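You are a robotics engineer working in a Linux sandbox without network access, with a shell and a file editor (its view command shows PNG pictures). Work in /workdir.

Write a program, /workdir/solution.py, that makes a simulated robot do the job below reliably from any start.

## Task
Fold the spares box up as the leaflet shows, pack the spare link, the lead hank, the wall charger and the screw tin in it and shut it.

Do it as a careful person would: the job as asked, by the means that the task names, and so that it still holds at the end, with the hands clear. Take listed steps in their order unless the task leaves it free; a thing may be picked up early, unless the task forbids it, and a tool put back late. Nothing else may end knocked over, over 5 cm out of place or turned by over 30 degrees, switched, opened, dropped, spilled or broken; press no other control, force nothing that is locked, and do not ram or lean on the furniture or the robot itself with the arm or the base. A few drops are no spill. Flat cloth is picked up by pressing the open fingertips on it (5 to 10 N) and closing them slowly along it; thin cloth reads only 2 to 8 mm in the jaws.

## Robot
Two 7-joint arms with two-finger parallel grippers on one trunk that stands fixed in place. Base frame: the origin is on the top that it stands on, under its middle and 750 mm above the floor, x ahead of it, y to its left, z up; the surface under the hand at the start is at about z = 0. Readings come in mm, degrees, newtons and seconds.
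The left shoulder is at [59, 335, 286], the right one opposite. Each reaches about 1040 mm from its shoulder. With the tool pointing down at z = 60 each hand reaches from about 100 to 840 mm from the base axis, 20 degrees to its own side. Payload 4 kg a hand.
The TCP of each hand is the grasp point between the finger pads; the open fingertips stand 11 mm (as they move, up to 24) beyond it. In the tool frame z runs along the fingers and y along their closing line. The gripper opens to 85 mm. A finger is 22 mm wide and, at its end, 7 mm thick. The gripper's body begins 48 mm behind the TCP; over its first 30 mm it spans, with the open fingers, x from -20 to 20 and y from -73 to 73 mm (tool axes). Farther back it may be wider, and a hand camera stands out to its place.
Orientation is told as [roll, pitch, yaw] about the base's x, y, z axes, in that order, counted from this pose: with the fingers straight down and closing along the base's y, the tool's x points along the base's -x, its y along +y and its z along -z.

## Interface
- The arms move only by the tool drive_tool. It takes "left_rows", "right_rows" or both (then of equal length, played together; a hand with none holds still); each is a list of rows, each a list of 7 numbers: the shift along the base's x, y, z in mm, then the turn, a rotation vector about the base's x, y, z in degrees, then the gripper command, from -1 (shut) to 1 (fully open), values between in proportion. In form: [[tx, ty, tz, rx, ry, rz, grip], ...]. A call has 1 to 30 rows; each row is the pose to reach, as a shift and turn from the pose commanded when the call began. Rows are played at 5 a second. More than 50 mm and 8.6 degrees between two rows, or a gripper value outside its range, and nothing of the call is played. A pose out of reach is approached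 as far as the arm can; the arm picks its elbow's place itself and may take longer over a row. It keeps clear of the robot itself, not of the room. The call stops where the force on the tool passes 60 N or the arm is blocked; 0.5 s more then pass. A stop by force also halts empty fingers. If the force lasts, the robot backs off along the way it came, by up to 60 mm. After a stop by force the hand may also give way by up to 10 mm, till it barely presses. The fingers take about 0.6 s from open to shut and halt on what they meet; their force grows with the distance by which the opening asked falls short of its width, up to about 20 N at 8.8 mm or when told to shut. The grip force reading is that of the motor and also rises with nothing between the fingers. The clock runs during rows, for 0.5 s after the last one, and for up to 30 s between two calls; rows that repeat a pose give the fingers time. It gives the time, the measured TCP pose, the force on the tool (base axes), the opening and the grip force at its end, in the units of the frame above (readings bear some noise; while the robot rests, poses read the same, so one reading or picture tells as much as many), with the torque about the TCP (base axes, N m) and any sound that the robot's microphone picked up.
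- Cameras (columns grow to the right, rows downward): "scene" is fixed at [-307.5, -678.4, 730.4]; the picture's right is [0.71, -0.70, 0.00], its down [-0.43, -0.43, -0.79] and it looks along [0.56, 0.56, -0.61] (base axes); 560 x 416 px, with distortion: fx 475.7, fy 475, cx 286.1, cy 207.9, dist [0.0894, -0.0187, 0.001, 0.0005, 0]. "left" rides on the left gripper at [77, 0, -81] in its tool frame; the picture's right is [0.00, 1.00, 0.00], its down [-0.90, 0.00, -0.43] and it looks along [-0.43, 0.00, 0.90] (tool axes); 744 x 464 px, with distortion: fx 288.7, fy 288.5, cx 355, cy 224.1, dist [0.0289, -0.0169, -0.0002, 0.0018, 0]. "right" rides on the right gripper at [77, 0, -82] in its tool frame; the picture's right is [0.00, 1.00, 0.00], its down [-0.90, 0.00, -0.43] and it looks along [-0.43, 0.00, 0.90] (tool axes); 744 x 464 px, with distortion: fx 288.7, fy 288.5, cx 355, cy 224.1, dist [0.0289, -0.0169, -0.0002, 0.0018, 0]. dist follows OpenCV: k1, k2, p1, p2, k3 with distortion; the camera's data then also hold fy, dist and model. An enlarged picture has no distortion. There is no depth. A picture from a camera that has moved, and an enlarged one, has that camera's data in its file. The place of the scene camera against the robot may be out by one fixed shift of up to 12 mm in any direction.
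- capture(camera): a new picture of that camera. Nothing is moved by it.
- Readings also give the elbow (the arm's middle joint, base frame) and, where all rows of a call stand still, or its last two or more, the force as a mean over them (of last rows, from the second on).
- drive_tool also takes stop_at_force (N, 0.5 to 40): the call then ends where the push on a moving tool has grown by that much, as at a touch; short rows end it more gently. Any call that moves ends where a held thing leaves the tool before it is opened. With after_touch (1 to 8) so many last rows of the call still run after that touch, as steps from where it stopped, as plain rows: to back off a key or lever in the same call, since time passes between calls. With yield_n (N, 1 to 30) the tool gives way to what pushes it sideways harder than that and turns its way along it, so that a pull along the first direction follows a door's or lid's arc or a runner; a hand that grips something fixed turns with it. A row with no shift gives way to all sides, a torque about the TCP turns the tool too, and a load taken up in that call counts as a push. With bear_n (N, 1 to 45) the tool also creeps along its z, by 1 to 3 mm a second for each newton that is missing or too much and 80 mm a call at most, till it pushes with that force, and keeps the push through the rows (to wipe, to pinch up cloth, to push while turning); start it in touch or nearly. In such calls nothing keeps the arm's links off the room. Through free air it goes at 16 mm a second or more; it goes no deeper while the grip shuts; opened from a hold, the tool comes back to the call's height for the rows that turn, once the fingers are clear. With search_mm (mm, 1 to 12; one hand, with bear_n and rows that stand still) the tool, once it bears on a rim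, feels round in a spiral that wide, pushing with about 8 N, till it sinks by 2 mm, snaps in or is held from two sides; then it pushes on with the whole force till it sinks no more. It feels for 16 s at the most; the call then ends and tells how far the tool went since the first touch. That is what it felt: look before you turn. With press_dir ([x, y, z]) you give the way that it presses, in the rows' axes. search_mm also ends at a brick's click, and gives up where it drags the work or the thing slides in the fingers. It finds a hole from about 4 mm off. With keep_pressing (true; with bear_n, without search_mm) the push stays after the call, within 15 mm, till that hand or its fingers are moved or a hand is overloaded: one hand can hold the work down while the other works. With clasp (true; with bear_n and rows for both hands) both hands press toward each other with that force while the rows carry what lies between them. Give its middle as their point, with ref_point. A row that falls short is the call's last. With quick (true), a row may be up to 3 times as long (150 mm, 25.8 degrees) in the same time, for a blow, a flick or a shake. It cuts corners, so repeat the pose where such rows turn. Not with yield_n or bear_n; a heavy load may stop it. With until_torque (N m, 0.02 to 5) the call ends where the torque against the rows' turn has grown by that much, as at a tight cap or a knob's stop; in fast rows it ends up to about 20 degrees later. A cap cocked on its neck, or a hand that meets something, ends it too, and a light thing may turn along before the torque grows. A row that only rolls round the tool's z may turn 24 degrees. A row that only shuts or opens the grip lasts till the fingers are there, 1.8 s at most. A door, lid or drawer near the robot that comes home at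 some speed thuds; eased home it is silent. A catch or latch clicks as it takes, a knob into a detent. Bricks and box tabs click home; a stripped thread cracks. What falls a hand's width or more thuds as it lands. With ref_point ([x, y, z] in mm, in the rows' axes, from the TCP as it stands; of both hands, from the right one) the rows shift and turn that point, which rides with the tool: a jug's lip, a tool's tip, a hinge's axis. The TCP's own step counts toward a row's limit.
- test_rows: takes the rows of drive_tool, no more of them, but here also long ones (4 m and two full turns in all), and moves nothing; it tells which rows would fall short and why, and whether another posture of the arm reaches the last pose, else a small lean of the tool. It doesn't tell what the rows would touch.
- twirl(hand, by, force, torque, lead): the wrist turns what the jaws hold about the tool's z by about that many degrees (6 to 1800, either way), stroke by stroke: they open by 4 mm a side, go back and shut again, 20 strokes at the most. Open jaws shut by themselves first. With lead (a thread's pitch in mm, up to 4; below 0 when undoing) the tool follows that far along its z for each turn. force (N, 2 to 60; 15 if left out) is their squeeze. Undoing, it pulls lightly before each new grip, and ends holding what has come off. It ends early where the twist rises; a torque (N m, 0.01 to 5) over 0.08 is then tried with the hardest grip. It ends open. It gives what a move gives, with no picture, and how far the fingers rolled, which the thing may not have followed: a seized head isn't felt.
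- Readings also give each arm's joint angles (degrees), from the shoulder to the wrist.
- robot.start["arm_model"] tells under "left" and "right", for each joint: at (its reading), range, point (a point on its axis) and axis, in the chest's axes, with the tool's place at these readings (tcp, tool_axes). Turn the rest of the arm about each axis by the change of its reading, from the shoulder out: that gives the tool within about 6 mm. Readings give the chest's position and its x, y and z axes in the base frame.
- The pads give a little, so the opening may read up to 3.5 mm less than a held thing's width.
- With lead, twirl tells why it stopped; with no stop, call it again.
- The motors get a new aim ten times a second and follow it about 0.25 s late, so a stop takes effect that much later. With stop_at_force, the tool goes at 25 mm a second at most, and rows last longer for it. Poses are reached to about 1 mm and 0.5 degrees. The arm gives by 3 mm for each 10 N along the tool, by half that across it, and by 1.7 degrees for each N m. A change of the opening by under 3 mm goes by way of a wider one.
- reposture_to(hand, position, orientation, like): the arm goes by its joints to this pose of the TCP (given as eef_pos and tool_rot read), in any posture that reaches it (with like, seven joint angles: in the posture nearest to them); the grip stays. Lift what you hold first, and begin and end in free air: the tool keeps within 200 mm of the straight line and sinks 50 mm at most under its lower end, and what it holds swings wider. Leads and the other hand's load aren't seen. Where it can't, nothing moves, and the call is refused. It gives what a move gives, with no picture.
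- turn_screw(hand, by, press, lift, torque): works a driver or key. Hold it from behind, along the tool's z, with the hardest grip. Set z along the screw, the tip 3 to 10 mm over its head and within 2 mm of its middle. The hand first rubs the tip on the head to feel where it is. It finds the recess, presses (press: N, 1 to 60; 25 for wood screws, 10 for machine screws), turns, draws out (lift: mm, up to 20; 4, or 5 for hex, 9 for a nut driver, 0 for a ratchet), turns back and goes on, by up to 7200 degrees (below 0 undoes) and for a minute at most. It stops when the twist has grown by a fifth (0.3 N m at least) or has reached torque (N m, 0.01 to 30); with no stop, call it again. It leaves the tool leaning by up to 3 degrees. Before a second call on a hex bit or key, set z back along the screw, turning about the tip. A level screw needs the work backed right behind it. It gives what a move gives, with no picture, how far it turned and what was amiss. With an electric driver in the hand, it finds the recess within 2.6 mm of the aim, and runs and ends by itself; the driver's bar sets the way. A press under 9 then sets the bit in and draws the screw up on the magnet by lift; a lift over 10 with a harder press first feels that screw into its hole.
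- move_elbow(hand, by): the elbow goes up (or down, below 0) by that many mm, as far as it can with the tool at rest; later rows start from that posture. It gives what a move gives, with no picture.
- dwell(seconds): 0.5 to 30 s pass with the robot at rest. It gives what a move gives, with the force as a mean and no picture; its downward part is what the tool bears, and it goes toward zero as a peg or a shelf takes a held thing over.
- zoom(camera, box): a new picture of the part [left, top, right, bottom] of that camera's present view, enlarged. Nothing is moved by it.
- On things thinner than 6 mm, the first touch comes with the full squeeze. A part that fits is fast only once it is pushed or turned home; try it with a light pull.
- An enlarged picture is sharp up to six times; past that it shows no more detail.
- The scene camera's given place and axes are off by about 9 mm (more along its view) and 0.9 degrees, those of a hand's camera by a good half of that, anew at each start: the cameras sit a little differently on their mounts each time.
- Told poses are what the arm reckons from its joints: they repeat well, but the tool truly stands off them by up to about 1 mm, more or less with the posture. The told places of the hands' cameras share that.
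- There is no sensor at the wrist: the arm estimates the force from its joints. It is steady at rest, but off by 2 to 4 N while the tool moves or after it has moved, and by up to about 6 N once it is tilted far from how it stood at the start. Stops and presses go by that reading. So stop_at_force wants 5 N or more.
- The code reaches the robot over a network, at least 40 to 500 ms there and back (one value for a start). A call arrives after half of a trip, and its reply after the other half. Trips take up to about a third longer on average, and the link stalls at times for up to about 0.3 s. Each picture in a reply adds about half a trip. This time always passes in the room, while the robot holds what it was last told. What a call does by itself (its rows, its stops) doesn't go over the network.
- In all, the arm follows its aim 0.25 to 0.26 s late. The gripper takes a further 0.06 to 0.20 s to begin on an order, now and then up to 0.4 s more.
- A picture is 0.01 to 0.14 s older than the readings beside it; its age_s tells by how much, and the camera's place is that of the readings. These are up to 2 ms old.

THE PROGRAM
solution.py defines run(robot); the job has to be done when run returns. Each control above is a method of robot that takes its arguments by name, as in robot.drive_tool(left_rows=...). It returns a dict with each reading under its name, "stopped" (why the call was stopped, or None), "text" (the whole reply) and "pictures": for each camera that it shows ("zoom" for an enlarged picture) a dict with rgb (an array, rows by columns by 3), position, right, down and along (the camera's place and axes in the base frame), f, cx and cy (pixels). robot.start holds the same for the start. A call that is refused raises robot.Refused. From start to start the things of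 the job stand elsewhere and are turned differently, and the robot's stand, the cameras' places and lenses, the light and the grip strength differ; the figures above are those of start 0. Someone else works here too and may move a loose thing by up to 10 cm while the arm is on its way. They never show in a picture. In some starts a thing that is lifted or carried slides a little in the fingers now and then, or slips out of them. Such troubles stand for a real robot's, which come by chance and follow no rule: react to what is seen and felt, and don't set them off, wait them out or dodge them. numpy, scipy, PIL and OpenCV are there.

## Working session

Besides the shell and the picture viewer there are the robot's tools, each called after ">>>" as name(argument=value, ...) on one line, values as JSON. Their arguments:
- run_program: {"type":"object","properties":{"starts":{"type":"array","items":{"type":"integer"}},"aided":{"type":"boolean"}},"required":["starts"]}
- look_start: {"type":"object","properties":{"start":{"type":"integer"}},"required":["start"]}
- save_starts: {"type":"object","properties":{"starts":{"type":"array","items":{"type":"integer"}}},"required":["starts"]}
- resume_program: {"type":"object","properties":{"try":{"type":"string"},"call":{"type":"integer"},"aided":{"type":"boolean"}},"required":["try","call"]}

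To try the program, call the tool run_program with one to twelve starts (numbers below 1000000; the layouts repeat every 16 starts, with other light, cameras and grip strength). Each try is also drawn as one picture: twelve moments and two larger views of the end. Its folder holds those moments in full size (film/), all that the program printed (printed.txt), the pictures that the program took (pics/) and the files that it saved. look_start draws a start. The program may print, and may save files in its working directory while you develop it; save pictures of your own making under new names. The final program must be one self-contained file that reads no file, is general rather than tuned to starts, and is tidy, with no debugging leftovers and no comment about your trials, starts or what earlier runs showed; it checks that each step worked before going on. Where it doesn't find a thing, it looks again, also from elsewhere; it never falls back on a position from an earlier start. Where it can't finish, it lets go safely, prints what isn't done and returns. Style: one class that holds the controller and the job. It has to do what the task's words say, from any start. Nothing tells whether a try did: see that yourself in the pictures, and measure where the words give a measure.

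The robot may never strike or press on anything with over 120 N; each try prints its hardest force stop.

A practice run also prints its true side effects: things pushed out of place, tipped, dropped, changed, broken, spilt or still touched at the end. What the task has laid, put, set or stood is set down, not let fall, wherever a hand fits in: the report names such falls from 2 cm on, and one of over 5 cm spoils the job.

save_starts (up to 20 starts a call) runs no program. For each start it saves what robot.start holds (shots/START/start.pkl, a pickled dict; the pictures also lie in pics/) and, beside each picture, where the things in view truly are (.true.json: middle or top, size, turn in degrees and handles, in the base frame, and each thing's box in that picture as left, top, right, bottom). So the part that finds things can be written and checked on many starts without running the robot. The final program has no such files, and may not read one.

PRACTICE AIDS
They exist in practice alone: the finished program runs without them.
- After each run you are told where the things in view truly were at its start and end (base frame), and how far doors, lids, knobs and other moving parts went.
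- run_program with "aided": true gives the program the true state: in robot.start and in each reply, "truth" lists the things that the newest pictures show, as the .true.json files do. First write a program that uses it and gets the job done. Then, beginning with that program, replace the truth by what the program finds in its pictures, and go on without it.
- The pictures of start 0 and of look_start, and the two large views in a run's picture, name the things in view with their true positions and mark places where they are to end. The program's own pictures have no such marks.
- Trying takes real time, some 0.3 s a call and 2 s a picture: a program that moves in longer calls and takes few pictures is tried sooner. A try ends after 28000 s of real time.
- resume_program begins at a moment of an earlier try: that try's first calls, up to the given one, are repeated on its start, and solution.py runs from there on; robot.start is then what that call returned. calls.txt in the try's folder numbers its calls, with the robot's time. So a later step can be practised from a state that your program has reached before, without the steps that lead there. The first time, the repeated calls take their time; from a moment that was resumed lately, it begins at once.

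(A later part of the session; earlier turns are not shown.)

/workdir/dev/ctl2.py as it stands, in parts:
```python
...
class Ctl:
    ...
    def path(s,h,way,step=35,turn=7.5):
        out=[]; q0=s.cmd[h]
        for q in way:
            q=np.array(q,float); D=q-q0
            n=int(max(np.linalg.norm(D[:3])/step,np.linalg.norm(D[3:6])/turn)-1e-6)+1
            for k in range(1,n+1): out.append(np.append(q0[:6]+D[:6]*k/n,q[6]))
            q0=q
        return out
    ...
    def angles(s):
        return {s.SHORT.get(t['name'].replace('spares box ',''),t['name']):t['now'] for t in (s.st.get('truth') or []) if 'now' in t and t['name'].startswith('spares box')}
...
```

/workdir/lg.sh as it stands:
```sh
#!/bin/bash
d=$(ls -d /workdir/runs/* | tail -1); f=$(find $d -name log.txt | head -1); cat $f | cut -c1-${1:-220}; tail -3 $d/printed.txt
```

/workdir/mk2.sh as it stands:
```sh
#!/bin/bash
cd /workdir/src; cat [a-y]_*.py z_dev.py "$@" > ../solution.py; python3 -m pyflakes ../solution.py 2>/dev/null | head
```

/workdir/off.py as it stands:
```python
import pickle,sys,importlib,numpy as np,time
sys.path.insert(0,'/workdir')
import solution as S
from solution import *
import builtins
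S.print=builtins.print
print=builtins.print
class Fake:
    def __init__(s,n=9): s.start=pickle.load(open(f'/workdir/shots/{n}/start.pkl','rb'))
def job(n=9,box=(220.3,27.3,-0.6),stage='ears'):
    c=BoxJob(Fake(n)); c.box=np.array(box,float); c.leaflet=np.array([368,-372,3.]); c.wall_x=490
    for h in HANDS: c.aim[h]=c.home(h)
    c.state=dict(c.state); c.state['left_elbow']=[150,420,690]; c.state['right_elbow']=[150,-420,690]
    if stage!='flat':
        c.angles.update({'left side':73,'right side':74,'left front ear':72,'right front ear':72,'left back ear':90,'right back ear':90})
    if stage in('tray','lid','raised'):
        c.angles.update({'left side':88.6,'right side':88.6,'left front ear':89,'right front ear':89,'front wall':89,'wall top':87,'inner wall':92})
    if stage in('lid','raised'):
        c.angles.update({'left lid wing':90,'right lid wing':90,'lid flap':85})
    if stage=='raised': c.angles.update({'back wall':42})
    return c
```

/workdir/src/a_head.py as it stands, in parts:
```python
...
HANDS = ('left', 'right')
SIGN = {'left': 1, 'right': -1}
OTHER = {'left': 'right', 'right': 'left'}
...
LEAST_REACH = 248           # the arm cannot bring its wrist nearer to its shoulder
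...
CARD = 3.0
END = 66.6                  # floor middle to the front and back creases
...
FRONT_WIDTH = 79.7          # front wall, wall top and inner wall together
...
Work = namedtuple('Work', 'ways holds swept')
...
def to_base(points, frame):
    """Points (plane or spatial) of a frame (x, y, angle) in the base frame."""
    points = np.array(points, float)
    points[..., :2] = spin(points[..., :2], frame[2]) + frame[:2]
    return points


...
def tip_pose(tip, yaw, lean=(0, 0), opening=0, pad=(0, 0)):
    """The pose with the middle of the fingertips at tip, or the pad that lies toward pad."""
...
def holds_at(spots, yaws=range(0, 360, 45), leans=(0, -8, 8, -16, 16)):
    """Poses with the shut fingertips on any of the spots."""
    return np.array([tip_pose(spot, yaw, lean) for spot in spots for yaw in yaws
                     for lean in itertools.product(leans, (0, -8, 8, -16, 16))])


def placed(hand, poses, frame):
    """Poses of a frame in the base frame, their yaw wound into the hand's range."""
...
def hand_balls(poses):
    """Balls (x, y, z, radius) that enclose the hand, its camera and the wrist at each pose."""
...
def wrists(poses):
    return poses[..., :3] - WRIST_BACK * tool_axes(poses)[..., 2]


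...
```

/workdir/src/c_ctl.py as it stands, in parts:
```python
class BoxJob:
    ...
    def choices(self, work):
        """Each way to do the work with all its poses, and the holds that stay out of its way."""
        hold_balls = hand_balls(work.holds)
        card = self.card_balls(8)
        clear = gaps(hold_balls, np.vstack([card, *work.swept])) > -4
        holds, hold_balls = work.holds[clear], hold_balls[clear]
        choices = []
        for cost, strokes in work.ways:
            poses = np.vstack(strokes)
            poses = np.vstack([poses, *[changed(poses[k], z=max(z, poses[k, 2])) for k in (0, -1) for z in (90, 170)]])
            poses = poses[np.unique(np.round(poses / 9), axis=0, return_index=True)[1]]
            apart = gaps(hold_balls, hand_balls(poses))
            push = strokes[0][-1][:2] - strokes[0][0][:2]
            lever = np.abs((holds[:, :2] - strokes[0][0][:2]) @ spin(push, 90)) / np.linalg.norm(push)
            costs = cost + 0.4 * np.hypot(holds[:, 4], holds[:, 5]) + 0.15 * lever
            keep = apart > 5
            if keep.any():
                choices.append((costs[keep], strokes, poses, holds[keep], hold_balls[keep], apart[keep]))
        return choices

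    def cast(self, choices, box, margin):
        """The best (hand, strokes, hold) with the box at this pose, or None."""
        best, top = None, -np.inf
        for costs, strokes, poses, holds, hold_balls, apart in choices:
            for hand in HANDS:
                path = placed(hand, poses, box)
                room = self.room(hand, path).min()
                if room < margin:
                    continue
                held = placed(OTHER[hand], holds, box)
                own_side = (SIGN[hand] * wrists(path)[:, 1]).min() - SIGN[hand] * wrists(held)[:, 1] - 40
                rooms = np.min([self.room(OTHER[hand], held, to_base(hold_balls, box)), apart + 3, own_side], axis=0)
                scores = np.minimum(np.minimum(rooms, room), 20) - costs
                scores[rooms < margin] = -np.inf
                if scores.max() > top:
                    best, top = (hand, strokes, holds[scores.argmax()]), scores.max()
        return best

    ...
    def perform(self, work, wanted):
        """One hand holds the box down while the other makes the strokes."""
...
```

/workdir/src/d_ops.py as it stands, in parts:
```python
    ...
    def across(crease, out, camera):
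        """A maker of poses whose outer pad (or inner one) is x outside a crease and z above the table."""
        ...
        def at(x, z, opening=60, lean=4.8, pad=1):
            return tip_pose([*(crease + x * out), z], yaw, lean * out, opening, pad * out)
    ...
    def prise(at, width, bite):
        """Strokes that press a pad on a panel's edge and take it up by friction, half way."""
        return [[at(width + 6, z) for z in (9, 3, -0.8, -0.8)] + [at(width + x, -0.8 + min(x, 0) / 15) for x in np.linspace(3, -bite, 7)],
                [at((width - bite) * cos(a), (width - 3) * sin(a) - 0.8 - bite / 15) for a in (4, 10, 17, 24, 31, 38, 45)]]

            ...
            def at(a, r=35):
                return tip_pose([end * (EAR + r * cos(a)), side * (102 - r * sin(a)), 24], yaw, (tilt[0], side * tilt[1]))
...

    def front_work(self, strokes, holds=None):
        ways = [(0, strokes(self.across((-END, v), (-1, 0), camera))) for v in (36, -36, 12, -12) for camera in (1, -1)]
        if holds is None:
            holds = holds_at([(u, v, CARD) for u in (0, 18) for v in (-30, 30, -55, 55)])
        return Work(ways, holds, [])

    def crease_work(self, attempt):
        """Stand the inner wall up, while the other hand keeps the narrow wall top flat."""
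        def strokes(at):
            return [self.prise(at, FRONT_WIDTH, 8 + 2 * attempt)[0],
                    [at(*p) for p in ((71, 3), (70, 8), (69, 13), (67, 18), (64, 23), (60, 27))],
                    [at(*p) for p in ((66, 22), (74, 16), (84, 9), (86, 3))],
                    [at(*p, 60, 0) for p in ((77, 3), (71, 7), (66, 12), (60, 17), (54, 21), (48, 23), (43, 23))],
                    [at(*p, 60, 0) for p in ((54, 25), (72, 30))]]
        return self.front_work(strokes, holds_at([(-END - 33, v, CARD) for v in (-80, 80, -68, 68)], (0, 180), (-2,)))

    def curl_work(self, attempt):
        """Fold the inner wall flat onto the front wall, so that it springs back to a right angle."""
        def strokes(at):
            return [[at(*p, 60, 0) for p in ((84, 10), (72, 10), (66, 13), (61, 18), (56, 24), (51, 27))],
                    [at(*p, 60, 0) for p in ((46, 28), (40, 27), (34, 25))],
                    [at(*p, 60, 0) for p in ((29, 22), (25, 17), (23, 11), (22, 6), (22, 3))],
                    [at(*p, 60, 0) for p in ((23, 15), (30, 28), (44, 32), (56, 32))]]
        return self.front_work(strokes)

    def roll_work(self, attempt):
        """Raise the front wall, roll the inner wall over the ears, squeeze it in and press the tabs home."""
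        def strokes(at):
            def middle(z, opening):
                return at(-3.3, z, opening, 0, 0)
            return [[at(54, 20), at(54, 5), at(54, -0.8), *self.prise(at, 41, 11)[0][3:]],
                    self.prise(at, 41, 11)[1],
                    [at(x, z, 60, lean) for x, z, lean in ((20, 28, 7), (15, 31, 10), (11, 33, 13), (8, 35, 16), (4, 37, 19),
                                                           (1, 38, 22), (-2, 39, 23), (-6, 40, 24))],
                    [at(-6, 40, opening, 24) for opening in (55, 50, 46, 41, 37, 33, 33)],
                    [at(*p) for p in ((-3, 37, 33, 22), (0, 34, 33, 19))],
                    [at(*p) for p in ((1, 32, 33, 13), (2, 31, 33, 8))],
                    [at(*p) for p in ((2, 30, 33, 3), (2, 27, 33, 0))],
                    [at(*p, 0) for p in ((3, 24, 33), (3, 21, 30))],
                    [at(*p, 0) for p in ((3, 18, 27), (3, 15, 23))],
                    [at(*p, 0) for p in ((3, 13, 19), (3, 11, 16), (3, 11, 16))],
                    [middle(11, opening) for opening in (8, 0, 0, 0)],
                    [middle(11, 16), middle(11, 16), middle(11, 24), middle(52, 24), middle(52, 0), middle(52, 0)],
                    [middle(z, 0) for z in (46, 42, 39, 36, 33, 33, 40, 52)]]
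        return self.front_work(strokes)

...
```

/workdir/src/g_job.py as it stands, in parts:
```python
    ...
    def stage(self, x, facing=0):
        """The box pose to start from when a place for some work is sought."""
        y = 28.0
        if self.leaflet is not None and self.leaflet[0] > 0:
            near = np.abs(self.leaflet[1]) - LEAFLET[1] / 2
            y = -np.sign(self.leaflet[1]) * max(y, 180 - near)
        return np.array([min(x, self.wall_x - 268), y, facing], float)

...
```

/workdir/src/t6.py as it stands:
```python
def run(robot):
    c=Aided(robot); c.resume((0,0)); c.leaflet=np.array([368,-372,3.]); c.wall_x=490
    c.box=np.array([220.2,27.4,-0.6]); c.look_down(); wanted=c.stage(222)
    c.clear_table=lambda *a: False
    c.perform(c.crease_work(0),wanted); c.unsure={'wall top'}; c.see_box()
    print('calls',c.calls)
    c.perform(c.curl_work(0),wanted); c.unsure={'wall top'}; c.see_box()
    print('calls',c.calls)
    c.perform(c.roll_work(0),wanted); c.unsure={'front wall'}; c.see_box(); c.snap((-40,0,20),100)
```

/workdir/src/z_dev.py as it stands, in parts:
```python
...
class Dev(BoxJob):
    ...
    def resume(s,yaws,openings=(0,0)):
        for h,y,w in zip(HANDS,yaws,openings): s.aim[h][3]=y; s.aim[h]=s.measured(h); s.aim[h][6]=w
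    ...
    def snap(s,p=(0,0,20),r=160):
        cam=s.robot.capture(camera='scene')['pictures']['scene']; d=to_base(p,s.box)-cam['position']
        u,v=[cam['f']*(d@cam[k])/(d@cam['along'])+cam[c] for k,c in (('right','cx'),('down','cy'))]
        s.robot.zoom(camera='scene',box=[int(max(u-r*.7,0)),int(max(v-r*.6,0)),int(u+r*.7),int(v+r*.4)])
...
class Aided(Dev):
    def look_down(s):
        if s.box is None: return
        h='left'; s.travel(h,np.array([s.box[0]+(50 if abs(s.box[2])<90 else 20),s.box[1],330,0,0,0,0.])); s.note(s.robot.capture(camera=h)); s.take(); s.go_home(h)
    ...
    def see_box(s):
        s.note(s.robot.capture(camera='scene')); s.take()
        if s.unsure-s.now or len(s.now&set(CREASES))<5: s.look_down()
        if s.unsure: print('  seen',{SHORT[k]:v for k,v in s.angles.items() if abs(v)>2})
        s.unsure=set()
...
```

>>> resume_program(try="044_start9", call=98, aided=true)

```text
start 9: the program crashed; ended at 261 s after 3 calls; force stops 0; side effects: none; picture: runs/051_start9/film.png
truly, at the start (base frame, mm): spares box middle [200.0, -16.0, 2.0], turned -96.0 degrees; spare link middle [132.0, 222.0, 8.0], turned 3.0 degrees; spares box inside top [201.0, -16.0, 3.0], turned -96.0 degrees; lead hank middle [270.0, 171.0, 11.0], turned -3.0 degrees; wall charger middle [55.0, -198.0, 11.0], turned -120.0 degrees; screw tin middle [130.0, -263.0, 9.0], turned -68.0 degrees; box leaflet middle [368.0, -372.0, 133.0], turned -87.0 degrees; spares box right lid wing middle [357.0, -139.0, 2.0], turned to 0.0 degrees (shut 90.0, open 0.0); spares box left lid wing middle [379.0, 72.0, 2.0], turned to 0.0 degrees (shut 90.0, open 0.0); spares box left back ear middle [296.0, 90.0, 2.0], turned to 0.0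 degrees (shut 90.0, open 0.0); spares box right back ear middle [272.0, -140.0, 2.0], turned to 0.0 degrees (shut 90.0, open 0.0); spares box lid flap middle [441.0, -41.0, 2.0], turned to 0.0 degrees (shut 90.0, open 0.0); spares box lid middle [365.0, -33.0, 2.0], turned to -0.0 degrees (shut 90.0, open 0.0); spares box back wall middle [285.0, -25.0, 2.0], turned to -0.0 degrees (shut 90.0, open 0.0); spares box left side middle [212.0, 99.0, 2.0], turned to 0.0 degrees (shut 90.0, open 0.0); spares box right side middle [188.0, -131.0, 2.0], turned to 0.0 degrees (shut 90.0, open 0.0)
truly, at the end (base frame, mm): spares box middle [220.0, 27.0, 2.0], turned -91.0 degrees; spare link middle [132.0, 222.0, 8.0], turned 3.0 degrees; spares box inside top [222.0, 27.0, 3.0], turned -91.0 degrees; lead hank middle [269.0, 171.0, 11.0], turned -3.0 degrees; wall charger middle [55.0, -198.0, 11.0], turned -120.0 degrees; screw tin middle [130.0, -263.0, 9.0], turned -68.0 degrees; box leaflet middle [368.0, -373.0, 133.0], turned -87.0 degrees; spares box left back ear middle [284.0, 108.0, 26.0], turned to 90.1 degrees (shut 90.0, open 0.0); spares box left side middle [221.0, 130.0, 20.0], turned to 72.6 degrees (shut 90.0, open 0.0); spares box left lid wing middle [390.0, 132.0, 2.0], turned to 0.0 degrees (shut 90.0, open 0.0); spares box right back ear middle [283.0, -54.0, 25.0], turned to 90.5 degrees (shut 90.0, open 0.0); spares box right side middle [219.0, -74.0, 20.0], turned to 74.5 degrees (shut 90.0, open 0.0); spares box right lid wing middle [388.0, -80.0, 2.0], turned to 0.0 degrees (shut 90.0, open 0.0); spares box left front ear middle [151.0, 109.0, 26.0], turned to 71.9 degrees (shut 90.0, open 0.0); spares box back wall middle [306.0, 26.0,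 2.0], turned to 0.1 degrees (shut 90.0, open 0.0); spares box lid middle [387.0, 26.0, 2.0], turned to -0.1 degrees (shut 90.0, open 0.0)
truly, parts that move: spares box right lid wing turns from 90 (shut) to 0 (open) degrees: 0 at the start, 0 to 0 on the way, 0 at the end; spares box left lid wing turns from 90 (shut) to 0 (open) degrees: 0 at the start, 0 to 0 on the way, 0 at the end; spares box left back ear turns from 90 (shut) to 0 (open) degrees: 0 at the start, 0 to 90.1 on the way, 90.1 at the end; spares box right back ear turns from 90 (shut) to 0 (open) degrees: 0 at the start, 0 to 90.5 on the way, 90.5 at the end; spares box lid flap turns from 90 (shut) to 0 (open) degrees: 0 at the start, 0 to 0 on the way, 0 at the end; spares box lid turns from 90 (shut) to 0 (open) degrees: -0 at the start, -0.1 to -0 on the way, -0.1 at the end; spares box back wall turns from 90 (shut) to 0 (open) degrees: -0 at the start, -0 to 0.1 on the way, 0.1 at the end; spares box left side turns from 90 (shut) to 0 (open) degrees: 0 at the start, 0 to 72.6 on the way, 72.6 at the end
Traceback (most recent call last):
  File "solution.py", line 967, in run
    c.perform(c.crease_work(0),wanted); c.unsure={'wall top'}; c.see_box()
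    ~~~~~~~~~^^^^^^^^^^^^^^^^^^^^^^^^^
  File "solution.py", line 443, in perform
    hand, strokes, hold = self.set_up(work, wanted)
                          ~~~~~~~~~~~^^^^^^^^^^^^^^
  File "solution.py", line 917, in set_up
    t=time.process_time(); c=super().set_up(work,wanted)
                             ~~~~~~~~~~~~~~^^^^^^^^^^^^^
  File "solution.py", line 435, in set_up
    self.move_box(self.stage_for(choices, wanted))
                  ~~~~~~~~~~~~~~^^^^^^^^^^^^^^^^^
  File "solution.py", line 427, in stage_for
    raise Trouble('there is no room to work on the box')
<run_path>.Trouble: there is no room to work on the box
```

```bash
cd /workdir; ./lg.sh
```

```text
 258 l p(50,-0,330) e(-0,-1,0) F(0,1,-1) w0 g29   >> SL=73 SR=74 eLB=90 eLF=72 eRB=90 eRF=72 box[220.3  27.3  -0.6]
  File "solution.py", line 427, in stage_for
    raise Trouble('there is no room to work on the box')
<run_path>.Trouble: there is no room to work on the box
```

```bash
cd /workdir/src; python3 - <<'E'
s=open('d_ops.py').read()
s=s.replace("def front_work(self, strokes, holds=None):","def front_work(self, strokes, places=(36, 12), holds=None):")
s=s.replace("ways = [(0, strokes(self.across((-END, v), (-1, 0), camera))) for v in (36, -36, 12, -12) for camera in (1, -1)]",
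"ways = [(0, strokes(self.across((-END, side * v), (-1, 0), camera)))\n                for v, side, camera in itertools.product(places, (1, -1), (1, -1))]")
s=s.replace("self.front_work(strokes, holds_at(","self.front_work(strokes, (45, 60), holds_at(")
s=s.replace("[at(*p, 60, 0) for p in ((77, 3), (71, 7), (66, 12), (60, 17), (54, 21), (48, 23), (43, 23))]","[at(*p, 46, 0) for p in ((86, 5), (77, 5), (71, 7), (66, 12), (60, 17), (54, 21), (48, 23), (43, 23))]")
s=s.replace("[at(*p, 60, 0) for p in ((54, 25), (72, 30))]","[at(*p, 46, 0) for p in ((54, 25), (72, 30))]")
s=s.replace("(74, 16), (84, 9), (86, 3))]","(74, 16), (84, 9), (86, 5))]")
open('d_ops.py','w').write(s)
E
cd ..; ./mk2.sh t6.py; cat > /tmp/a.py <<'E'
import sys; sys.path.insert(0,'/workdir')
from off import *
c=job()
for w in (c.crease_work(0),c.curl_work(0),c.roll_work(0)):
  ch=c.choices(w); print([(len(x[0]),x[5].max().round(),x[1][0][0][1:4]) for x in ch])
  for y in (-30,-10,0,15,27,50,80): 
    r=c.cast(ch,np.array([220,y,0.]),2); print(y,r and (r[0],r[1][0][0],r[2]))
E
python3 /tmp/a.py
```

```text
[(6, np.float64(24.0), array([ 45. ,  30.4, 270. ])), (6, np.float64(24.0), array([-45. ,  30.4,  90. ])), (12, np.float64(39.0), array([ 60. ,  30.4, 270. ])), (12, np.float64(39.0), array([-60. ,  30.4,  90. ]))]
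-30 None
-10 ('right', array([-124. ,  -60. ,   30.4,   90. ,   -4.8,    0. ,   60. ]), array([-100.4,   80. ,   27.1,    0. ,   -2. ,    0. ,    0. ]))
0 ('left', array([-124. ,   60. ,   30.4,  270. ,   -4.8,    0. ,   60. ]), array([-100.4,  -80. ,   27.1,    0. ,   -2. ,    0. ,    0. ]))
15 ('left', array([-124. ,   60. ,   30.4,  270. ,   -4.8,    0. ,   60. ]), array([-100.4,  -80. ,   27.1,    0. ,   -2. ,    0. ,    0. ]))
27 None
50 None
80 None
[(206, np.float64(54.0), array([ 36.,  29., 270.])), (87, np.float64(36.0), array([36., 29., 90.])), (88, np.float64(36.0), array([-36.,  29., 270.])), (208, np.float64(54.0), array([-36.,  29.,  90.])), (81, np.float64(38.0), array([ 12.,  29., 270.])), (52, np.float64(27.0), array([12., 29., 90.])), (52, np.float64(27.0), array([-12.,  29., 270.])), (82, np.float64(38.0), array([-12.,  29.,  90.]))]
-30 ('right', array([-120.6,  -36. ,   29. ,   90. ,   -0. ,    0. ,   60. ]), array([ 21.3,  33.3,  26.7, 225. ,   8. ,   8. ,   0. ]))
-10 ('right', array([-120.6,  -36. ,   29. ,   90. ,   -0. ,    0. ,   60. ]), array([ 21.4,  30. ,  26.9, 270. ,   8. ,   0. ,   0. ]))
0 None
15 ('right', array([-120.6,   36. ,   29. ,  270. ,   -0. ,    0. ,   60. ]), array([ 24.6,  61.6,  25.3, 180. ,  16. ,  16. ,   0. ]))
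27 ('left', array([-120.6,   36. ,   29. ,  270. ,   -0. ,    0. ,   60. ]), array([ 21.3, -33.3,  26.7,  90. ,   8. ,  -8. ,   0. ]))
50 ('left', array([-120.6,   12. ,   29. ,   90. ,   -0. ,    0. ,   60. ]), array([ 24.6, -33.3,  26. , 270. ,  16. ,  -8. ,   0. ]))
80 ('right', array([-120.6,  -12. ,   29. ,  270. ,   -0. ,    0. ,   60. ]), array([24.6, 33.3, 26. , 90. , 16. ,  8. ,  0. ]))
[(210, np.float64(51.0), array([ 36. ,  41.4, 270. ])), (100, np.float64(33.0), array([36. , 41.4, 90. ])), (101, np.float64(34.0), array([-36. ,  41.4, 270. ])), (212, np.float64(51.0), array([-36. ,  41.4,  90. ])), (86, np.float64(36.0), array([ 12. ,  41.4, 270. ])), (56, np.float64(32.0), array([12. , 41.4, 90. ])), (56, np.float64(32.0), array([-12. ,  41.4, 270. ])), (87, np.float64(36.0), array([-12. ,  41.4,  90. ]))]
-30 None
-10 None
0 None
15 None
27 None
50 ('right', array([-92.3,  36. ,  41.4, 270. ,  -4.8,   0. ,  60. ]), array([ 24.6,  61.6,  25.3, 180. ,  16. ,  16. ,   0. ]))
80 ('right', array([-92.3,  12. ,  41.4, 270. ,  -4.8,   0. ,  60. ]), array([ 24.6,  58.3,  26. , 180. ,  16. ,   8. ,   0. ]))
```

```bash
cd /workdir; cat >> off.py <<'E'
def why(c,ch,box):
    box=np.array(box,float)
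    for costs,strokes,poses,holds,hb,apart in ch:
        for hand in HANDS:
            path=placed(hand,poses,box); b=hand_balls(path); x,y,z,r=np.moveaxis(b,-1,0)
            post=(np.hypot(x,y)-np.where(z-r<100,38,22)-r).min(); reach=(np.linalg.norm(wrists(path)-[60,330*SIGN[hand],286],axis=1)-LEAST_REACH).min()
            room=c.room(hand,path).min()
            held=placed(OTHER[hand],holds,box)
            own=(SIGN[hand]*wrists(path)[:,1]).min()-SIGN[hand]*wrists(held)[:,1]-40
            hr=c.room(OTHER[hand],held,to_base(hb,box)); m=np.min([hr,apart+3,own],axis=0); k=m.argmax()
            print(hand,strokes[0][0][[1,3]],'room %.0f post %.0f reach %.0f | holder %.0f (room %.0f apart %.0f own %.0f)'%(room,post,reach,m[k],hr[k],apart[k],own[k]),holds[k])
E
cat > /tmp/a.py <<'E'
import sys; sys.path.insert(0,'/workdir')
from off import *
c=job()
for w in (c.crease_work(0),c.roll_work(0)):
  why(c,c.choices(w),(220,27,0)); print()
E
python3 /tmp/a.py
```

```text
left [ 45. 270.] room 14 post 25 reach 14 | holder -8 (room -8 apart 12 own 131) [-100.4  -83.4   26.9    0.    -2.    -8.     0. ]
right [ 45. 270.] room 25 post 25 reach 156 | holder -211 (room 16 apart 12 own -211) [-100.4  -83.4   26.9    0.    -2.    -8.     0. ]
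left [-45.  90.] room -17 post -17 reach 103 | holder -211 (room 66 apart 12 own -211) [-100.4   83.4   26.9    0.    -2.     8.     0. ]
right [-45.  90.] room -17 post -17 reach 67 | holder -59 (room -59 apart 12 own 131) [-100.4   83.4   26.9    0.    -2.     8.     0. ]
left [ 60. 270.] room -1 post 37 reach -1 | holder 19 (room 33 apart 16 own 100) [-100.4  -80.    27.1  180.    -2.     0.     0. ]
right [ 60. 270.] room 37 post 37 reach 171 | holder -168 (room -7 apart 6 own -168) [-100.4  -68.    27.1    0.    -2.     0.     0. ]
left [-60.  90.] room -8 post -8 reach 118 | holder -168 (room 40 apart 6 own -168) [-100.4   68.    27.1    0.    -2.     0.     0. ]
right [-60.  90.] room -8 post -8 reach 52 | holder -3 (room -3 apart 6 own 88) [-100.4   68.    27.1    0.    -2.     0.     0. ]

left [ 36. 270.] room -1 post -1 reach 26 | holder 43 (room 49 apart 40 own 97) [ 24.6 -58.3  26.  180.   16.   -8.    0. ]
right [ 36. 270.] room -1 post -1 reach 150 | holder 17 (room 64 apart 14 own 70) [ 24.6  61.6  25.3 180.   16.   16.    0. ]
left [36. 90.] room -1 post -1 reach 26 | holder 31 (room 52 apart 28 own 51) [ 24.7 -55.   26.2 135.   16.    0.    0. ]
right [36. 90.] room -1 post -1 reach 150 | holder 17 (room 64 apart 14 own 70) [ 24.6  61.6  25.3 180.   16.   16.    0. ]
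left [-36. 270.] room -36 post -36 reach 96 | holder -40 (room 110 apart 9 own -40) [  6.6  48.4  25.3 180.   16.  -16.    0. ]
right [-36. 270.] room -36 post -36 reach 79 | holder 37 (room 64 apart 34 own 142) [ 24.6  61.6  25.3 180.   16.   16.    0. ]
left [-36.  90.] room -36 post -36 reach 96 | holder -39 (room 114 apart 8 own -39) [ 21.3  48.4  26.  180.    8.  -16.    0. ]
right [-36.  90.] room -36 post -36 reach 79 | holder 52 (room 64 apart 49 own 142) [ 24.6  61.6  25.3 225.   16.   16.    0. ]
left [ 12. 270.] room -20 post -20 reach 49 | holder 27 (room 49 apart 24 own 73) [ 24.6 -58.3  26.  180.   16.   -8.    0. ]
right [ 12. 270.] room -20 post -20 reach 126 | holder 21 (room 64 apart 18 own 94) [ 24.6  61.6  25.3 180.   16.   16.    0. ]
left [12. 90.] room -20 post -20 reach 49 | holder 25 (room 72 apart 22 own 27) [ 24.7 -55.   26.2 180.   16.    0.    0. ]
right [12. 90.] room -20 post -20 reach 126 | holder 21 (room 64 apart 18 own 94) [ 24.6  61.6  25.3 180.   16.   16.    0. ]
left [-12. 270.] room -34 post -34 reach 73 | holder 20 (room 49 apart 17 own 49) [ 24.6 -58.3  26.  180.   16.   -8.    0. ]
right [-12. 270.] room -34 post -34 reach 102 | holder 35 (room 64 apart 32 own 118) [ 24.6  61.6  25.3 225.   16.   16.    0. ]
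left [-12.  90.] room -34 post -34 reach 73 | holder 20 (room 49 apart 17 own 49) [ 24.6 -58.3  26.  180.   16.   -8.    0. ]
right [-12.  90.] room -34 post -34 reach 102 | holder 39 (room 64 apart 36 own 118) [ 24.6  61.6  25.3 225.   16.   16.    0. ]
```

```bash
cd /workdir/src; python3 - <<'E'
s=open('d_ops.py').read()
s=s.replace("self.front_work(strokes, (45, 60), holds_at(","self.front_work(strokes, (52, 60), holds_at(")
a=s.index("    def curl_work"); b=s.index("    def roll_work")
s=s[:a]+'''    def curl_work(self, attempt):
        """Fold the inner wall flat onto the front wall, so that it springs back to a right angle."""
        over = ((82, 12), (72, 12), (62, 18), (54, 23), (46, 26), (38, 25), (31, 22), (26, 17), (23, 11), (22, 6), (22, 3))
        back = ((23, 15), (30, 28), (44, 32), (56, 32))
        ways = [(0, [[tip_pose([-END - x - 11, v, z], yaw) for x, z in stroke] for stroke in (over, back)])
                for v in (20, -20, 40, -40, 60, -60) for yaw in (0, 180)]
        return Work(ways, holds_at([(u, v, CARD) for u in (0, 18) for v in (-30, 30, -55, 55)]), [])

'''+s[b:]
a=s.index("                    [at(x, z, 60, lean) for x, z, lean in ((20, 28, 7)"); b=s.index("                    [at(*p) for p in ((1, 32, 33, 13)")
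s=s[:a]+"""                    [at(x, z, 60, lean) for x, z, lean in ((20, 28, 7), (15, 31, 9), (11, 33, 11), (8, 35, 13), (4, 37, 15),
                                                           (1, 38, 17), (-2, 39, 18), (-5, 40, 19))],
                    [at(-5, 40, opening, 19) for opening in (55, 50, 46, 41, 37, 33, 33)],
                    [at(*p) for p in ((-2, 37, 33, 18), (0, 34, 33, 17))],
"""+s[b:]
s=s.replace("places=(36, 12)","places=(35, 12)")
open('d_ops.py','w').write(s)
E
cd ..; ./mk2.sh t6.py; cat > /tmp/a.py <<'E'
import sys; sys.path.insert(0,'/workdir')
from off import *
c=job()
for w in (c.crease_work(0),c.curl_work(0),c.roll_work(0)):
  ch=c.choices(w); print([(len(x[0]),x[5].max().round(),x[1][0][0][1:4]) for x in ch])
  for y in (-30,-10,0,15,27,50,80): 
    r=c.cast(ch,np.array([220,y,0.]),2); print(y,r and (r[0],r[1][0][0],r[2]))
E
python3 /tmp/a.py | cut -c1-200
```

```text
[(10, np.float64(31.0), array([ 52. ,  30.4, 270. ])), (10, np.float64(31.0), array([-52. ,  30.4,  90. ])), (12, np.float64(39.0), array([ 60. ,  30.4, 270. ])), (12, np.float64(39.0), array([-60. , 
-30 ('right', array([-124. ,  -52. ,   30.4,   90. ,   -4.8,    0. ,   60. ]), array([-100.4,   80. ,   27.1,  180. ,   -2. ,    0. ,    0. ]))
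-10 ('right', array([-124. ,  -60. ,   30.4,   90. ,   -4.8,    0. ,   60. ]), array([-100.4,   80. ,   27.1,    0. ,   -2. ,    0. ,    0. ]))
0 ('left', array([-124. ,   60. ,   30.4,  270. ,   -4.8,    0. ,   60. ]), array([-100.4,  -80. ,   27.1,    0. ,   -2. ,    0. ,    0. ]))
15 ('left', array([-124. ,   52. ,   30.4,  270. ,   -4.8,    0. ,   60. ]), array([-100.4,  -80. ,   27.1,    0. ,   -2. ,    0. ,    0. ]))
27 ('left', array([-124. ,   52. ,   30.4,  270. ,   -4.8,    0. ,   60. ]), array([-100.4,  -80. ,   27.1,  180. ,   -2. ,    0. ,    0. ]))
50 None
80 None
[(683, np.float64(70.0), array([20. , 36.1,  0. ])), (220, np.float64(43.0), array([ 20. ,  36.1, 180. ])), (684, np.float64(78.0), array([-20. ,  36.1,   0. ])), (221, np.float64(45.0), array([-20. ,
-30 ('right', array([-159.6,  -40. ,   36.1,  180. ,    0. ,    0. ,    0. ]), array([ 21.3, -23.4,  26. ,  90. ,   8. ,  16. ,   0. ]))
-10 ('right', array([-159.6,  -60. ,   36.1,  180. ,    0. ,    0. ,    0. ]), array([ 21.3, -26.7,  26.7,  90. ,   8. ,   8. ,   0. ]))
0 ('left', array([-159.6,   60. ,   36.1,  180. ,    0. ,    0. ,    0. ]), array([21.3, 26.7, 26.7, 90. ,  8. , -8. ,  0. ]))
15 ('left', array([-159.6,   60. ,   36.1,  180. ,    0. ,    0. ,    0. ]), array([ 21.3,  26.7,  26.7, 270. ,   8. ,  -8. ,   0. ]))
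27 ('right', array([-159.6,   60. ,   36.1,    0. ,    0. ,    0. ,    0. ]), array([21.3, 61.6, 26. , 90. ,  8. , 16. ,  0. ]))
50 ('right', array([-159.6,   60. ,   36.1,    0. ,    0. ,    0. ,    0. ]), array([  6.6,  61.6,  25.3, 225. ,  16. ,  16. ,   0. ]))
80 ('right', array([-159.6,   40. ,   36.1,    0. ,    0. ,    0. ,    0. ]), array([ 21.3,  58.3,  26.7, 135. ,   8. ,   8. ,   0. ]))
[(202, np.float64(50.0), array([ 35. ,  41.4, 270. ])), (94, np.float64(33.0), array([35. , 41.4, 90. ])), (94, np.float64(33.0), array([-35. ,  41.4, 270. ])), (204, np.float64(50.0), array([-35. ,  
-30 ('right', array([-92.3, -35. ,  41.4,  90. ,  -4.8,   0. ,  60. ]), array([ 18. ,  55. ,  27.1, 135. ,   0. ,   0. ,   0. ]))
-10 ('right', array([-92.3, -35. ,  41.4,  90. ,  -4.8,   0. ,  60. ]), array([ 21.4,  30. ,  26.9, 180. ,   8. ,   0. ,   0. ]))
0 None
15 ('left', array([-92.3,  35. ,  41.4, 270. ,  -4.8,   0. ,  60. ]), array([ 21.4, -30. ,  26.9, 180. ,   8. ,   0. ,   0. ]))
27 ('right', array([-92.3,  35. ,  41.4, 270. ,  -4.8,   0. ,  60. ]), array([ 24.6,  61.6,  25.3, 180. ,  16. ,  16. ,   0. ]))
50 ('right', array([-92.3,  35. ,  41.4, 270. ,  -4.8,   0. ,  60. ]), array([ 24.6,  61.6,  25.3, 180. ,  16. ,  16. ,   0. ]))
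80 ('right', array([-92.3,  12. ,  41.4, 270. ,  -4.8,   0. ,  60. ]), array([ 24.6,  58.3,  26. , 180. ,  16. ,   8. ,   0. ]))
```

```bash
cd /workdir/src; python3 - <<'E'
s=open('c_ctl.py').read()
s=s.replace("scores = np.minimum(np.minimum(rooms, room), 20) - costs\n","scores = np.minimum(np.minimum(rooms, room), 14) - costs + 0.15 * min(SIGN[hand] * path[0, 1], 0)\n")
s=s.replace("np.vstack([card, *work.swept])) > -4","np.vstack([card, *work.swept])) > -1")
open('c_ctl.py','w').write(s)
E
cd ..; ./mk2.sh t6.py; python3 /tmp/a.py | cut -c1-200 | grep '^27'
```

```text
27 ('left', array([-124. ,   52. ,   30.4,  270. ,   -4.8,    0. ,   60. ]), array([-100.4,  -80. ,   27.1,  180. ,   -2. ,    0. ,    0. ]))
27 ('left', array([-159.6,   40. ,   36.1,  180. ,    0. ,    0. ,    0. ]), array([ 21.3,  23.4,  26. ,  90. ,   8. , -16. ,   0. ]))
27 ('left', array([-92.3,  35. ,  41.4, 270. ,  -4.8,   0. ,  60. ]), array([ 18. , -55. ,  27.1,  90. ,   0. ,   0. ,   0. ]))
```

>>> resume_program(try="044_start9", call=98, aided=true)

```text
start 9: the program ran to its end; ended at 447 s after 69 calls; force stops 0; side effects: none; picture: runs/052_start9/film.png
truly, at the start (base frame, mm): spares box middle [200.0, -16.0, 2.0], turned -96.0 degrees; spare link middle [132.0, 222.0, 8.0], turned 3.0 degrees; spares box inside top [201.0, -16.0, 3.0], turned -96.0 degrees; lead hank middle [270.0, 171.0, 11.0], turned -3.0 degrees; wall charger middle [55.0, -198.0, 11.0], turned -120.0 degrees; screw tin middle [130.0, -263.0, 9.0], turned -68.0 degrees; box leaflet middle [368.0, -372.0, 133.0], turned -87.0 degrees; spares box right lid wing middle [357.0, -139.0, 2.0], turned to 0.0 degrees (shut 90.0, open 0.0); spares box left lid wing middle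 [379.0, 72.0, 2.0], turned to 0.0 degrees (shut 90.0, open 0.0); spares box left back ear middle [296.0, 90.0, 2.0], turned to 0.0 degrees (shut 90.0, open 0.0); spares box right back ear middle [272.0, -140.0, 2.0], turned to 0.0 degrees (shut 90.0, open 0.0); spares box lid flap middle [441.0, -41.0, 2.0], turned to 0.0 degrees (shut 90.0, open 0.0); spares box lid middle [365.0, -33.0, 2.0], turned to -0.0 degrees (shut 90.0, open 0.0); spares box back wall middle [285.0, -25.0, 2.0], turned to -0.0 degrees (shut 90.0, open 0.0); spares box left side middle [212.0, 99.0, 2.0], turned to 0.0 degrees (shut 90.0, open 0.0); spares box right side middle [188.0, -131.0, 2.0], turned to 0.0 degrees (shut 90.0, open 0.0)
truly, at the end (base frame, mm): spares box middle [228.0, 21.0, 2.0], turned -95.0 degrees; spare link middle [132.0, 222.0, 8.0], turned 3.0 degrees; spares box inside top [230.0, 21.0, 3.0], turned -95.0 degrees; lead hank middle [269.0, 171.0, 11.0], turned -3.0 degrees; wall charger middle [55.0, -198.0, 11.0], turned -120.0 degrees; screw tin middle [130.0, -263.0, 9.0], turned -68.0 degrees; box leaflet middle [368.0, -373.0, 133.0], turned -87.0 degrees; spares box left back ear middle [299.0, 97.0, 27.0], turned to 89.9 degrees (shut 90.0, open 0.0); spares box left side middle [237.0, 123.0, 20.0], turned to 69.9 degrees (shut 90.0, open 0.0); spares box right back ear middle [284.0, -65.0, 25.0], turned to 90.4 degrees (shut 90.0, open 0.0); spares box left lid wing middle [406.0, 112.0, 2.0], turned to 0.0 degrees (shut 90.0, open 0.0); spares box right lid wing middle [387.0, -99.0, 2.0], turned to 0.0 degrees (shut 90.0, open 0.0); spares box right side middle [220.0, -81.0, 20.0], turned to 74.5 degrees (shut 90.0, open 0.0); spares box left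 front ear middle [165.0, 108.0, 27.0], turned to 71.8 degrees (shut 90.0, open 0.0); spares box right front ear middle [151.0, -53.0, 26.0], turned to 71.8 degrees (shut 90.0, open 0.0); spares box back wall middle [314.0, 13.0, 2.0], turned to 0.1 degrees (shut 90.0, open 0.0)
truly, parts that move: spares box right lid wing turns from 90 (shut) to 0 (open) degrees: 0 at the start, 0 to 0 on the way, 0 at the end; spares box left lid wing turns from 90 (shut) to 0 (open) degrees: 0 at the start, 0 to 0 on the way, 0 at the end; spares box left back ear turns from 90 (shut) to 0 (open) degrees: 0 at the start, 0 to 90.1 on the way, 89.9 at the end; spares box right back ear turns from 90 (shut) to 0 (open) degrees: 0 at the start, 0 to 90.5 on the way, 90.4 at the end; spares box lid flap turns from 90 (shut) to 0 (open) degrees: 0 at the start, 0 to 0 on the way, 0 at the end; spares box lid turns from 90 (shut) to 0 (open) degrees: -0 at the start, -0.1 to -0 on the way, -0.1 at the end; spares box back wall turns from 90 (shut) to 0 (open) degrees: -0 at the start, -0 to 0.3 on the way, 0.1 at the end; spares box left side turns from 90 (shut) to 0 (open) degrees: 0 at the start, 0 to 72.6 on the way, 69.9 at the end
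```

```bash
cd /workdir; ./lg.sh
```

```text
 258 l p(50,1,330) e(0,0,0) F(-0,0,-1) w0 g29   >> SL=73 SR=74 eLB=90 eLF=72 eRB=90 eRF=72 box[220.3  27.3  -0.6]
  cast left start [-124.    52.    30.4  270.    -4.8    0.    60. ] hold [-100.4  -80.    27.1  180.    -2.     0.     0. ] box [220.3  27.3  -0.6] cpu 0.0
 269 r p(-101,-80,38) e(-0,-0,0) F(-0,1,0) w0 g32   >> 
 271 r p(-101,-80,26) e(-1,-0,13) F(-0,-5,38) w0 g30   >> 
 281 l p(-125,51,31) e(-1,-1,0) F(0,1,-1) w61 g0   >> 
 286 l p(-114,52,21) e(-4,-0,1) F(-6,1,4) w62 g4   >> eLF=76 box[225.2  22.   -3.5]
 289 l p(-98,52,49) e(-0,-0,1) F(-2,1,0) w60 g0   >> SL=70 eLF=89 box[227.4  19.   -5.1]
 290 l p(-125,53,27) e(-0,1,0) F(1,-0,2) w60 g0   >> eLF=72
 294 l p(-87,52,45) e(-0,0,1) F(-1,-0,0) w46 g0   >> eLF=95
 295 l p(-116,52,52) e(-1,0,1) F(-0,-1,-0) w46 g0   >> eLF=72
  seen {'SL': 69.9, 'eLF': 71.9, 'eLB': 89.9, 'SR': 74.5, 'eRF': 71.9, 'eRB': 90.5}
calls 22
  cast left start [-159.6   40.    36.1  180.     0.     0.     0. ] hold [ 21.3  23.4  26.   90.    8.  -16.    0. ] box [227.5  19.   -5. ] cpu 1.3
 331 r p(22,24,35) e(0,0,-1) F(-1,-1,-1) w0 g32   >> 
 332 r p(21,24,28) e(-0,1,16) F(-5,-10,41) w0 g30   >> 
 340 l p(-160,40,36) e(-0,-0,-0) F(-1,0,1) w0 g32   >> 
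 342 l p(-100,40,27) e(-0,-0,0) F(0,-1,3) w0 g30   >> 
 344 l p(-134,41,56) e(-0,1,0) F(2,1,0) w0 g32   >> 
  seen {'SL': 69.9, 'eLF': 71.9, 'eLB': 89.9, 'SR': 74.5, 'eRF': 71.9, 'eRB': 90.4}
calls 39
  cast left start [-92.3  35.   41.4 270.   -4.8   0.   60. ] hold [ 18.  -55.   27.1  90.    0.    0.    0. ] box [227.6  19.5  -5. ] cpu 2.2
 383 r p(18,-55,37) e(0,0,-0) F(2,-1,-0) w0 g32   >> 
 385 r p(18,-55,26) e(0,-0,13) F(-4,-7,35) w0 g30   >> 
 394 l p(-93,35,42) e(-0,0,0) F(-0,-1,1) w60 g0   >> 
 397 l p(-71,35,24) e(-3,0,4) F(-7,1,10) w62 g5   >> 
 400 l p(-60,36,47) e(-0,1,1) F(-1,0,0) w60 g0   >> 
 402 l p(-40,35,68) e(-0,-0,0) F(-0,-0,0) w60 g0   >> 
 404 l p(-54,35,68) e(-0,0,1) F(1,0,-0) w34 g0   >> 
 405 l p(-58,35,62) e(0,-0,1) F(1,0,1) w34 g0   >> 
 407 l p(-56,35,57) e(-1,0,1) F(-1,0,1) w34 g0   >> 
 408 l p(-53,36,51) e(-1,1,0) F(-1,0,3) w34 g0   >> 
 410 l p(-55,36,46) e(-1,1,1) F(0,-1,2) w30 g0   >> 
 411 l p(-59,36,40) e(-1,1,1) F(1,-2,1) w24 g0   >> 
 412 l p(-62,36,36) e(-0,1,1) F(1,-1,2) w16 g0   >> 
 414 l p(-63,35,35) e(-0,0,0) F(1,-1,0) w0 g32   >> 
 417 l p(-64,36,76) e(-1,1,0) F(1,0,1) w0 g32   >> 
 419 l p(-64,35,77) e(-0,0,1) F(-1,-0,-0) w0 g32   >>  box[228.4  20.6  -4.9]
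  seen {'SL': 69.9, 'eLF': 71.8, 'eLB': 89.9, 'SR': 74.5, 'eRF': 71.8, 'eRB': 90.4}
```

```bash
cd /workdir/src; python3 - <<'E'
s=open('d_ops.py').read()
a=s.index("    def front_work"); b=s.index("    def roll_work")
s=s[:a]+'''    def front_work(self, strokes):
        ways = [(0, strokes(self.across((-END, side * v), (-1, 0), camera)))
                for v, side, camera in itertools.product((35, 12), (1, -1), (1, -1))]
        return Work(ways, holds_at([(u, v, CARD) for u in (0, 18) for v in (0, -25, 25, -55, 55)]), [])

    def curl_work(self, attempt):
        """Fold the inner wall flat onto the front wall, so that it springs back to a right angle.

        Pushing along the inner wall as it rises makes its own crease give way, not the wall top's."""
        def strokes(at):
            return [self.prise(at, FRONT_WIDTH, 15)[0],
                    [at(*p) for p in ((64.5, 1), (64, 4), (63.5, 8))],
                    [at(x, z, 60, lean) for x, z, lean in ((62.5, 11, 4), (61, 15, 2))],
                    [at(x, z, 60, lean) for x, z, lean in ((59, 18, 0), (56, 21, -3))],
                    [at(x, z, 60, lean) for x, z, lean in ((53, 24, -6), (50, 26, -9))],
                    [at(x, z, 60, lean) for x, z, lean in ((46, 27, -12), (42, 27, -14))],
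                    [at(x, z, 60, lean) for x, z, lean in ((58, 24, -7), (74, 16, 0), (82, 10, 0))],
                    [at(*p, 60, 0) for p in ((72, 10), (66, 13), (61, 18), (56, 24), (51, 27))],
                    [at(*p, 60, 0) for p in ((46, 28), (40, 27), (34, 25))],
                    [at(*p, 60, 0) for p in ((29, 22), (25, 18), (22, 13))],
                    [at(*p, 60, 0) for p in ((20, 9), (19, 6))],
                    [at(*p, 60, 0) for p in ((21, 15), (28, 30), (42, 34), (56, 34))]]
        return self.front_work(strokes)

'''+s[b:]
open('d_ops.py','w').write(s)
E
cat > t6.py <<'E'
def run(robot):
    c=Aided(robot); c.resume((0,0)); c.leaflet=np.array([368,-372,3.]); c.wall_x=490
    c.box=np.array([220.2,27.4,-0.6]); c.look_down(); wanted=c.stage(222)
    c.clear_table=lambda *a: False
    c.perform(c.curl_work(0),wanted); c.unsure={'wall top'}; c.see_box()
    print('calls',c.calls)
    if c.angles['inner wall']>30:
        c.perform(c.roll_work(0),wanted); c.unsure={'front wall'}; c.see_box(); c.snap((-40,0,20),100)
E
cd ..; ./mk2.sh t6.py; sed -i 's/c.crease_work(0),//' /tmp/a.py; python3 /tmp/a.py | cut -c1-200 | grep '^27'
```

```text
27 ('left', array([-124. ,   35. ,   30.4,  270. ,   -4.8,    0. ,   60. ]), array([24.6, -3.3, 26. , 90. , 16. , -8. ,  0. ]))
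27 ('left', array([-92.3,  35. ,  41.4, 270. ,  -4.8,   0. ,  60. ]), array([ 24.6,  -3.3,  26. , 180. ,  16. ,  -8. ,   0. ]))
```

>>> resume_program(try="044_start9", call=98, aided=true)

```text
start 9: the program crashed; ended at 371 s after 44 calls; force stops 1, the hardest at 64 N; side effects: spares is still touched; spares roll is still touched; spares inner is still touched; picture: runs/053_start9/film.png
truly, at the start (base frame, mm): spares box middle [200.0, -16.0, 2.0], turned -96.0 degrees; spare link middle [132.0, 222.0, 8.0], turned 3.0 degrees; spares box inside top [201.0, -16.0, 3.0], turned -96.0 degrees; lead hank middle [270.0, 171.0, 11.0], turned -3.0 degrees; wall charger middle [55.0, -198.0, 11.0], turned -120.0 degrees; screw tin middle [130.0, -263.0, 9.0], turned -68.0 degrees; box leaflet middle [368.0, -372.0, 133.0], turned -87.0 degrees; spares box right lid wing middle [357.0, -139.0, 2.0], turned to 0.0 degrees (shut 90.0, open 0.0); spares box left lid wing middle [379.0, 72.0, 2.0], turned to 0.0 degrees (shut 90.0, open 0.0); spares box left back ear middle [296.0, 90.0, 2.0], turned to 0.0 degrees (shut 90.0, open 0.0); spares box right back ear middle [272.0, -140.0, 2.0], turned to 0.0 degrees (shut 90.0, open 0.0); spares box lid flap middle [441.0, -41.0, 2.0], turned to 0.0 degrees (shut 90.0, open 0.0); spares box lid middle [365.0, -33.0, 2.0], turned to -0.0 degrees (shut 90.0, open 0.0); spares box back wall middle [285.0, -25.0, 2.0], turned to -0.0 degrees (shut 90.0, open 0.0); spares box left side middle [212.0, 99.0, 2.0], turned to 0.0 degrees (shut 90.0, open 0.0); spares box right side middle [188.0, -131.0, 2.0], turned to 0.0 degrees (shut 90.0, open 0.0)
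truly, at the end (base frame, mm): spares box middle [238.0, 31.0, 2.0], turned -94.0 degrees; spare link middle [132.0, 222.0, 8.0], turned 3.0 degrees; spares box inside top [239.0, 31.0, 3.0], turned -94.0 degrees; lead hank middle [269.0, 171.0, 11.0], turned -3.0 degrees; wall charger middle [55.0, -198.0, 11.0], turned -120.0 degrees; screw tin middle [130.0, -263.0, 9.0], turned -68.0 degrees; spares box inner wall middle [193.0, 34.0, 44.0], turned to 88.2 degrees (shut 90.0, open 0.0); spares box wall top middle [174.0, 36.0, 43.0], turned to 4.1 degrees (shut 90.0, open 0.0); spares box front wall middle [172.0, 36.0, 21.0], turned to 93.6 degrees (shut 90.0, open 0.0); spares box left front ear middle [186.0, 115.0, 26.0], turned to 102.1 degrees (shut 90.0, open 0.0); spares box back wall middle [323.0, 25.0, 2.0], turned to 0.1 degrees (shut 90.0, open 0.0); spares box right back ear middle [295.0, -55.0, 26.0], turned to 90.4 degrees (shut 90.0, open 0.0); spares box left back ear middle [307.0, 107.0, 26.0], turned to 89.9 degrees (shut 90.0, open 0.0); spares box left side middle [245.0, 133.0, 20.0], turned to 73.6 degrees (shut 90.0, open 0.0); spares box right side middle [230.0, -71.0, 20.0], turned to 73.5 degrees (shut 90.0, open 0.0); spares box right front ear middle [174.0, -44.0, 26.0], turned to 101.8 degrees (shut 90.0, open 0.0)
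truly, parts that move: spares box right lid wing turns from 90 (shut) to 0 (open) degrees: 0 at the start, 0 to 0 on the way, 0 at the end; spares box left lid wing turns from 90 (shut) to 0 (open) degrees: 0 at the start, 0 to 0 on the way, 0 at the end; spares box left back ear turns from 90 (shut) to 0 (open) degrees: 0 at the start, 0 to 90.1 on the way, 89.9 at the end; spares box right back ear turns from 90 (shut) to 0 (open) degrees: 0 at the start, 0 to 90.5 on the way, 90.4 at the end; spares box lid flap turns from 90 (shut) to 0 (open) degrees: 0 at the start, 0 to 0 on the way, 0 at the end; spares box lid turns from 90 (shut) to 0 (open) degrees: -0 at the start, -0.1 to -0 on the way, -0.1 at the end; spares box back wall turns from 90 (shut) to 0 (open) degrees: -0 at the start, -0 to 0.3 on the way, 0.1 at the end; spares box left side turns from 90 (shut) to 0 (open) degrees: 0 at the start, 0 to 73.6 on the way, 73.6 at the end
Traceback (most recent call last):
  File "solution.py", line 969, in run
    c.perform(c.roll_work(0),wanted); c.unsure={'front wall'}; c.see_box(); c.snap((-40,0,20),100)
    ~~~~~~~~~^^^^^^^^^^^^^^^^^^^^^^^
  File "solution.py", line 451, in perform
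    self.go(hand, placed(hand, stroke, self.box))
    ~~~~~~~^^^^^^^^^^^^^^^^^^^^^^^^^^^^^^^^^^^^^^
  File "solution.py", line 904, in go
    try: return super().go(hand,poses,step,carrying,**o)
                ~~~~~~~~~~^^^^^^^^^^^^^^^^^^^^^^^^^^^^^^
  File "solution.py", line 298, in go
    raise Trouble(stopped)
<run_path>.Trouble: stopped in row 2 (left hand): the force on the tool passed its limit at 64 N (the readings are from after the stop); the commanded pose is now the measured one
```

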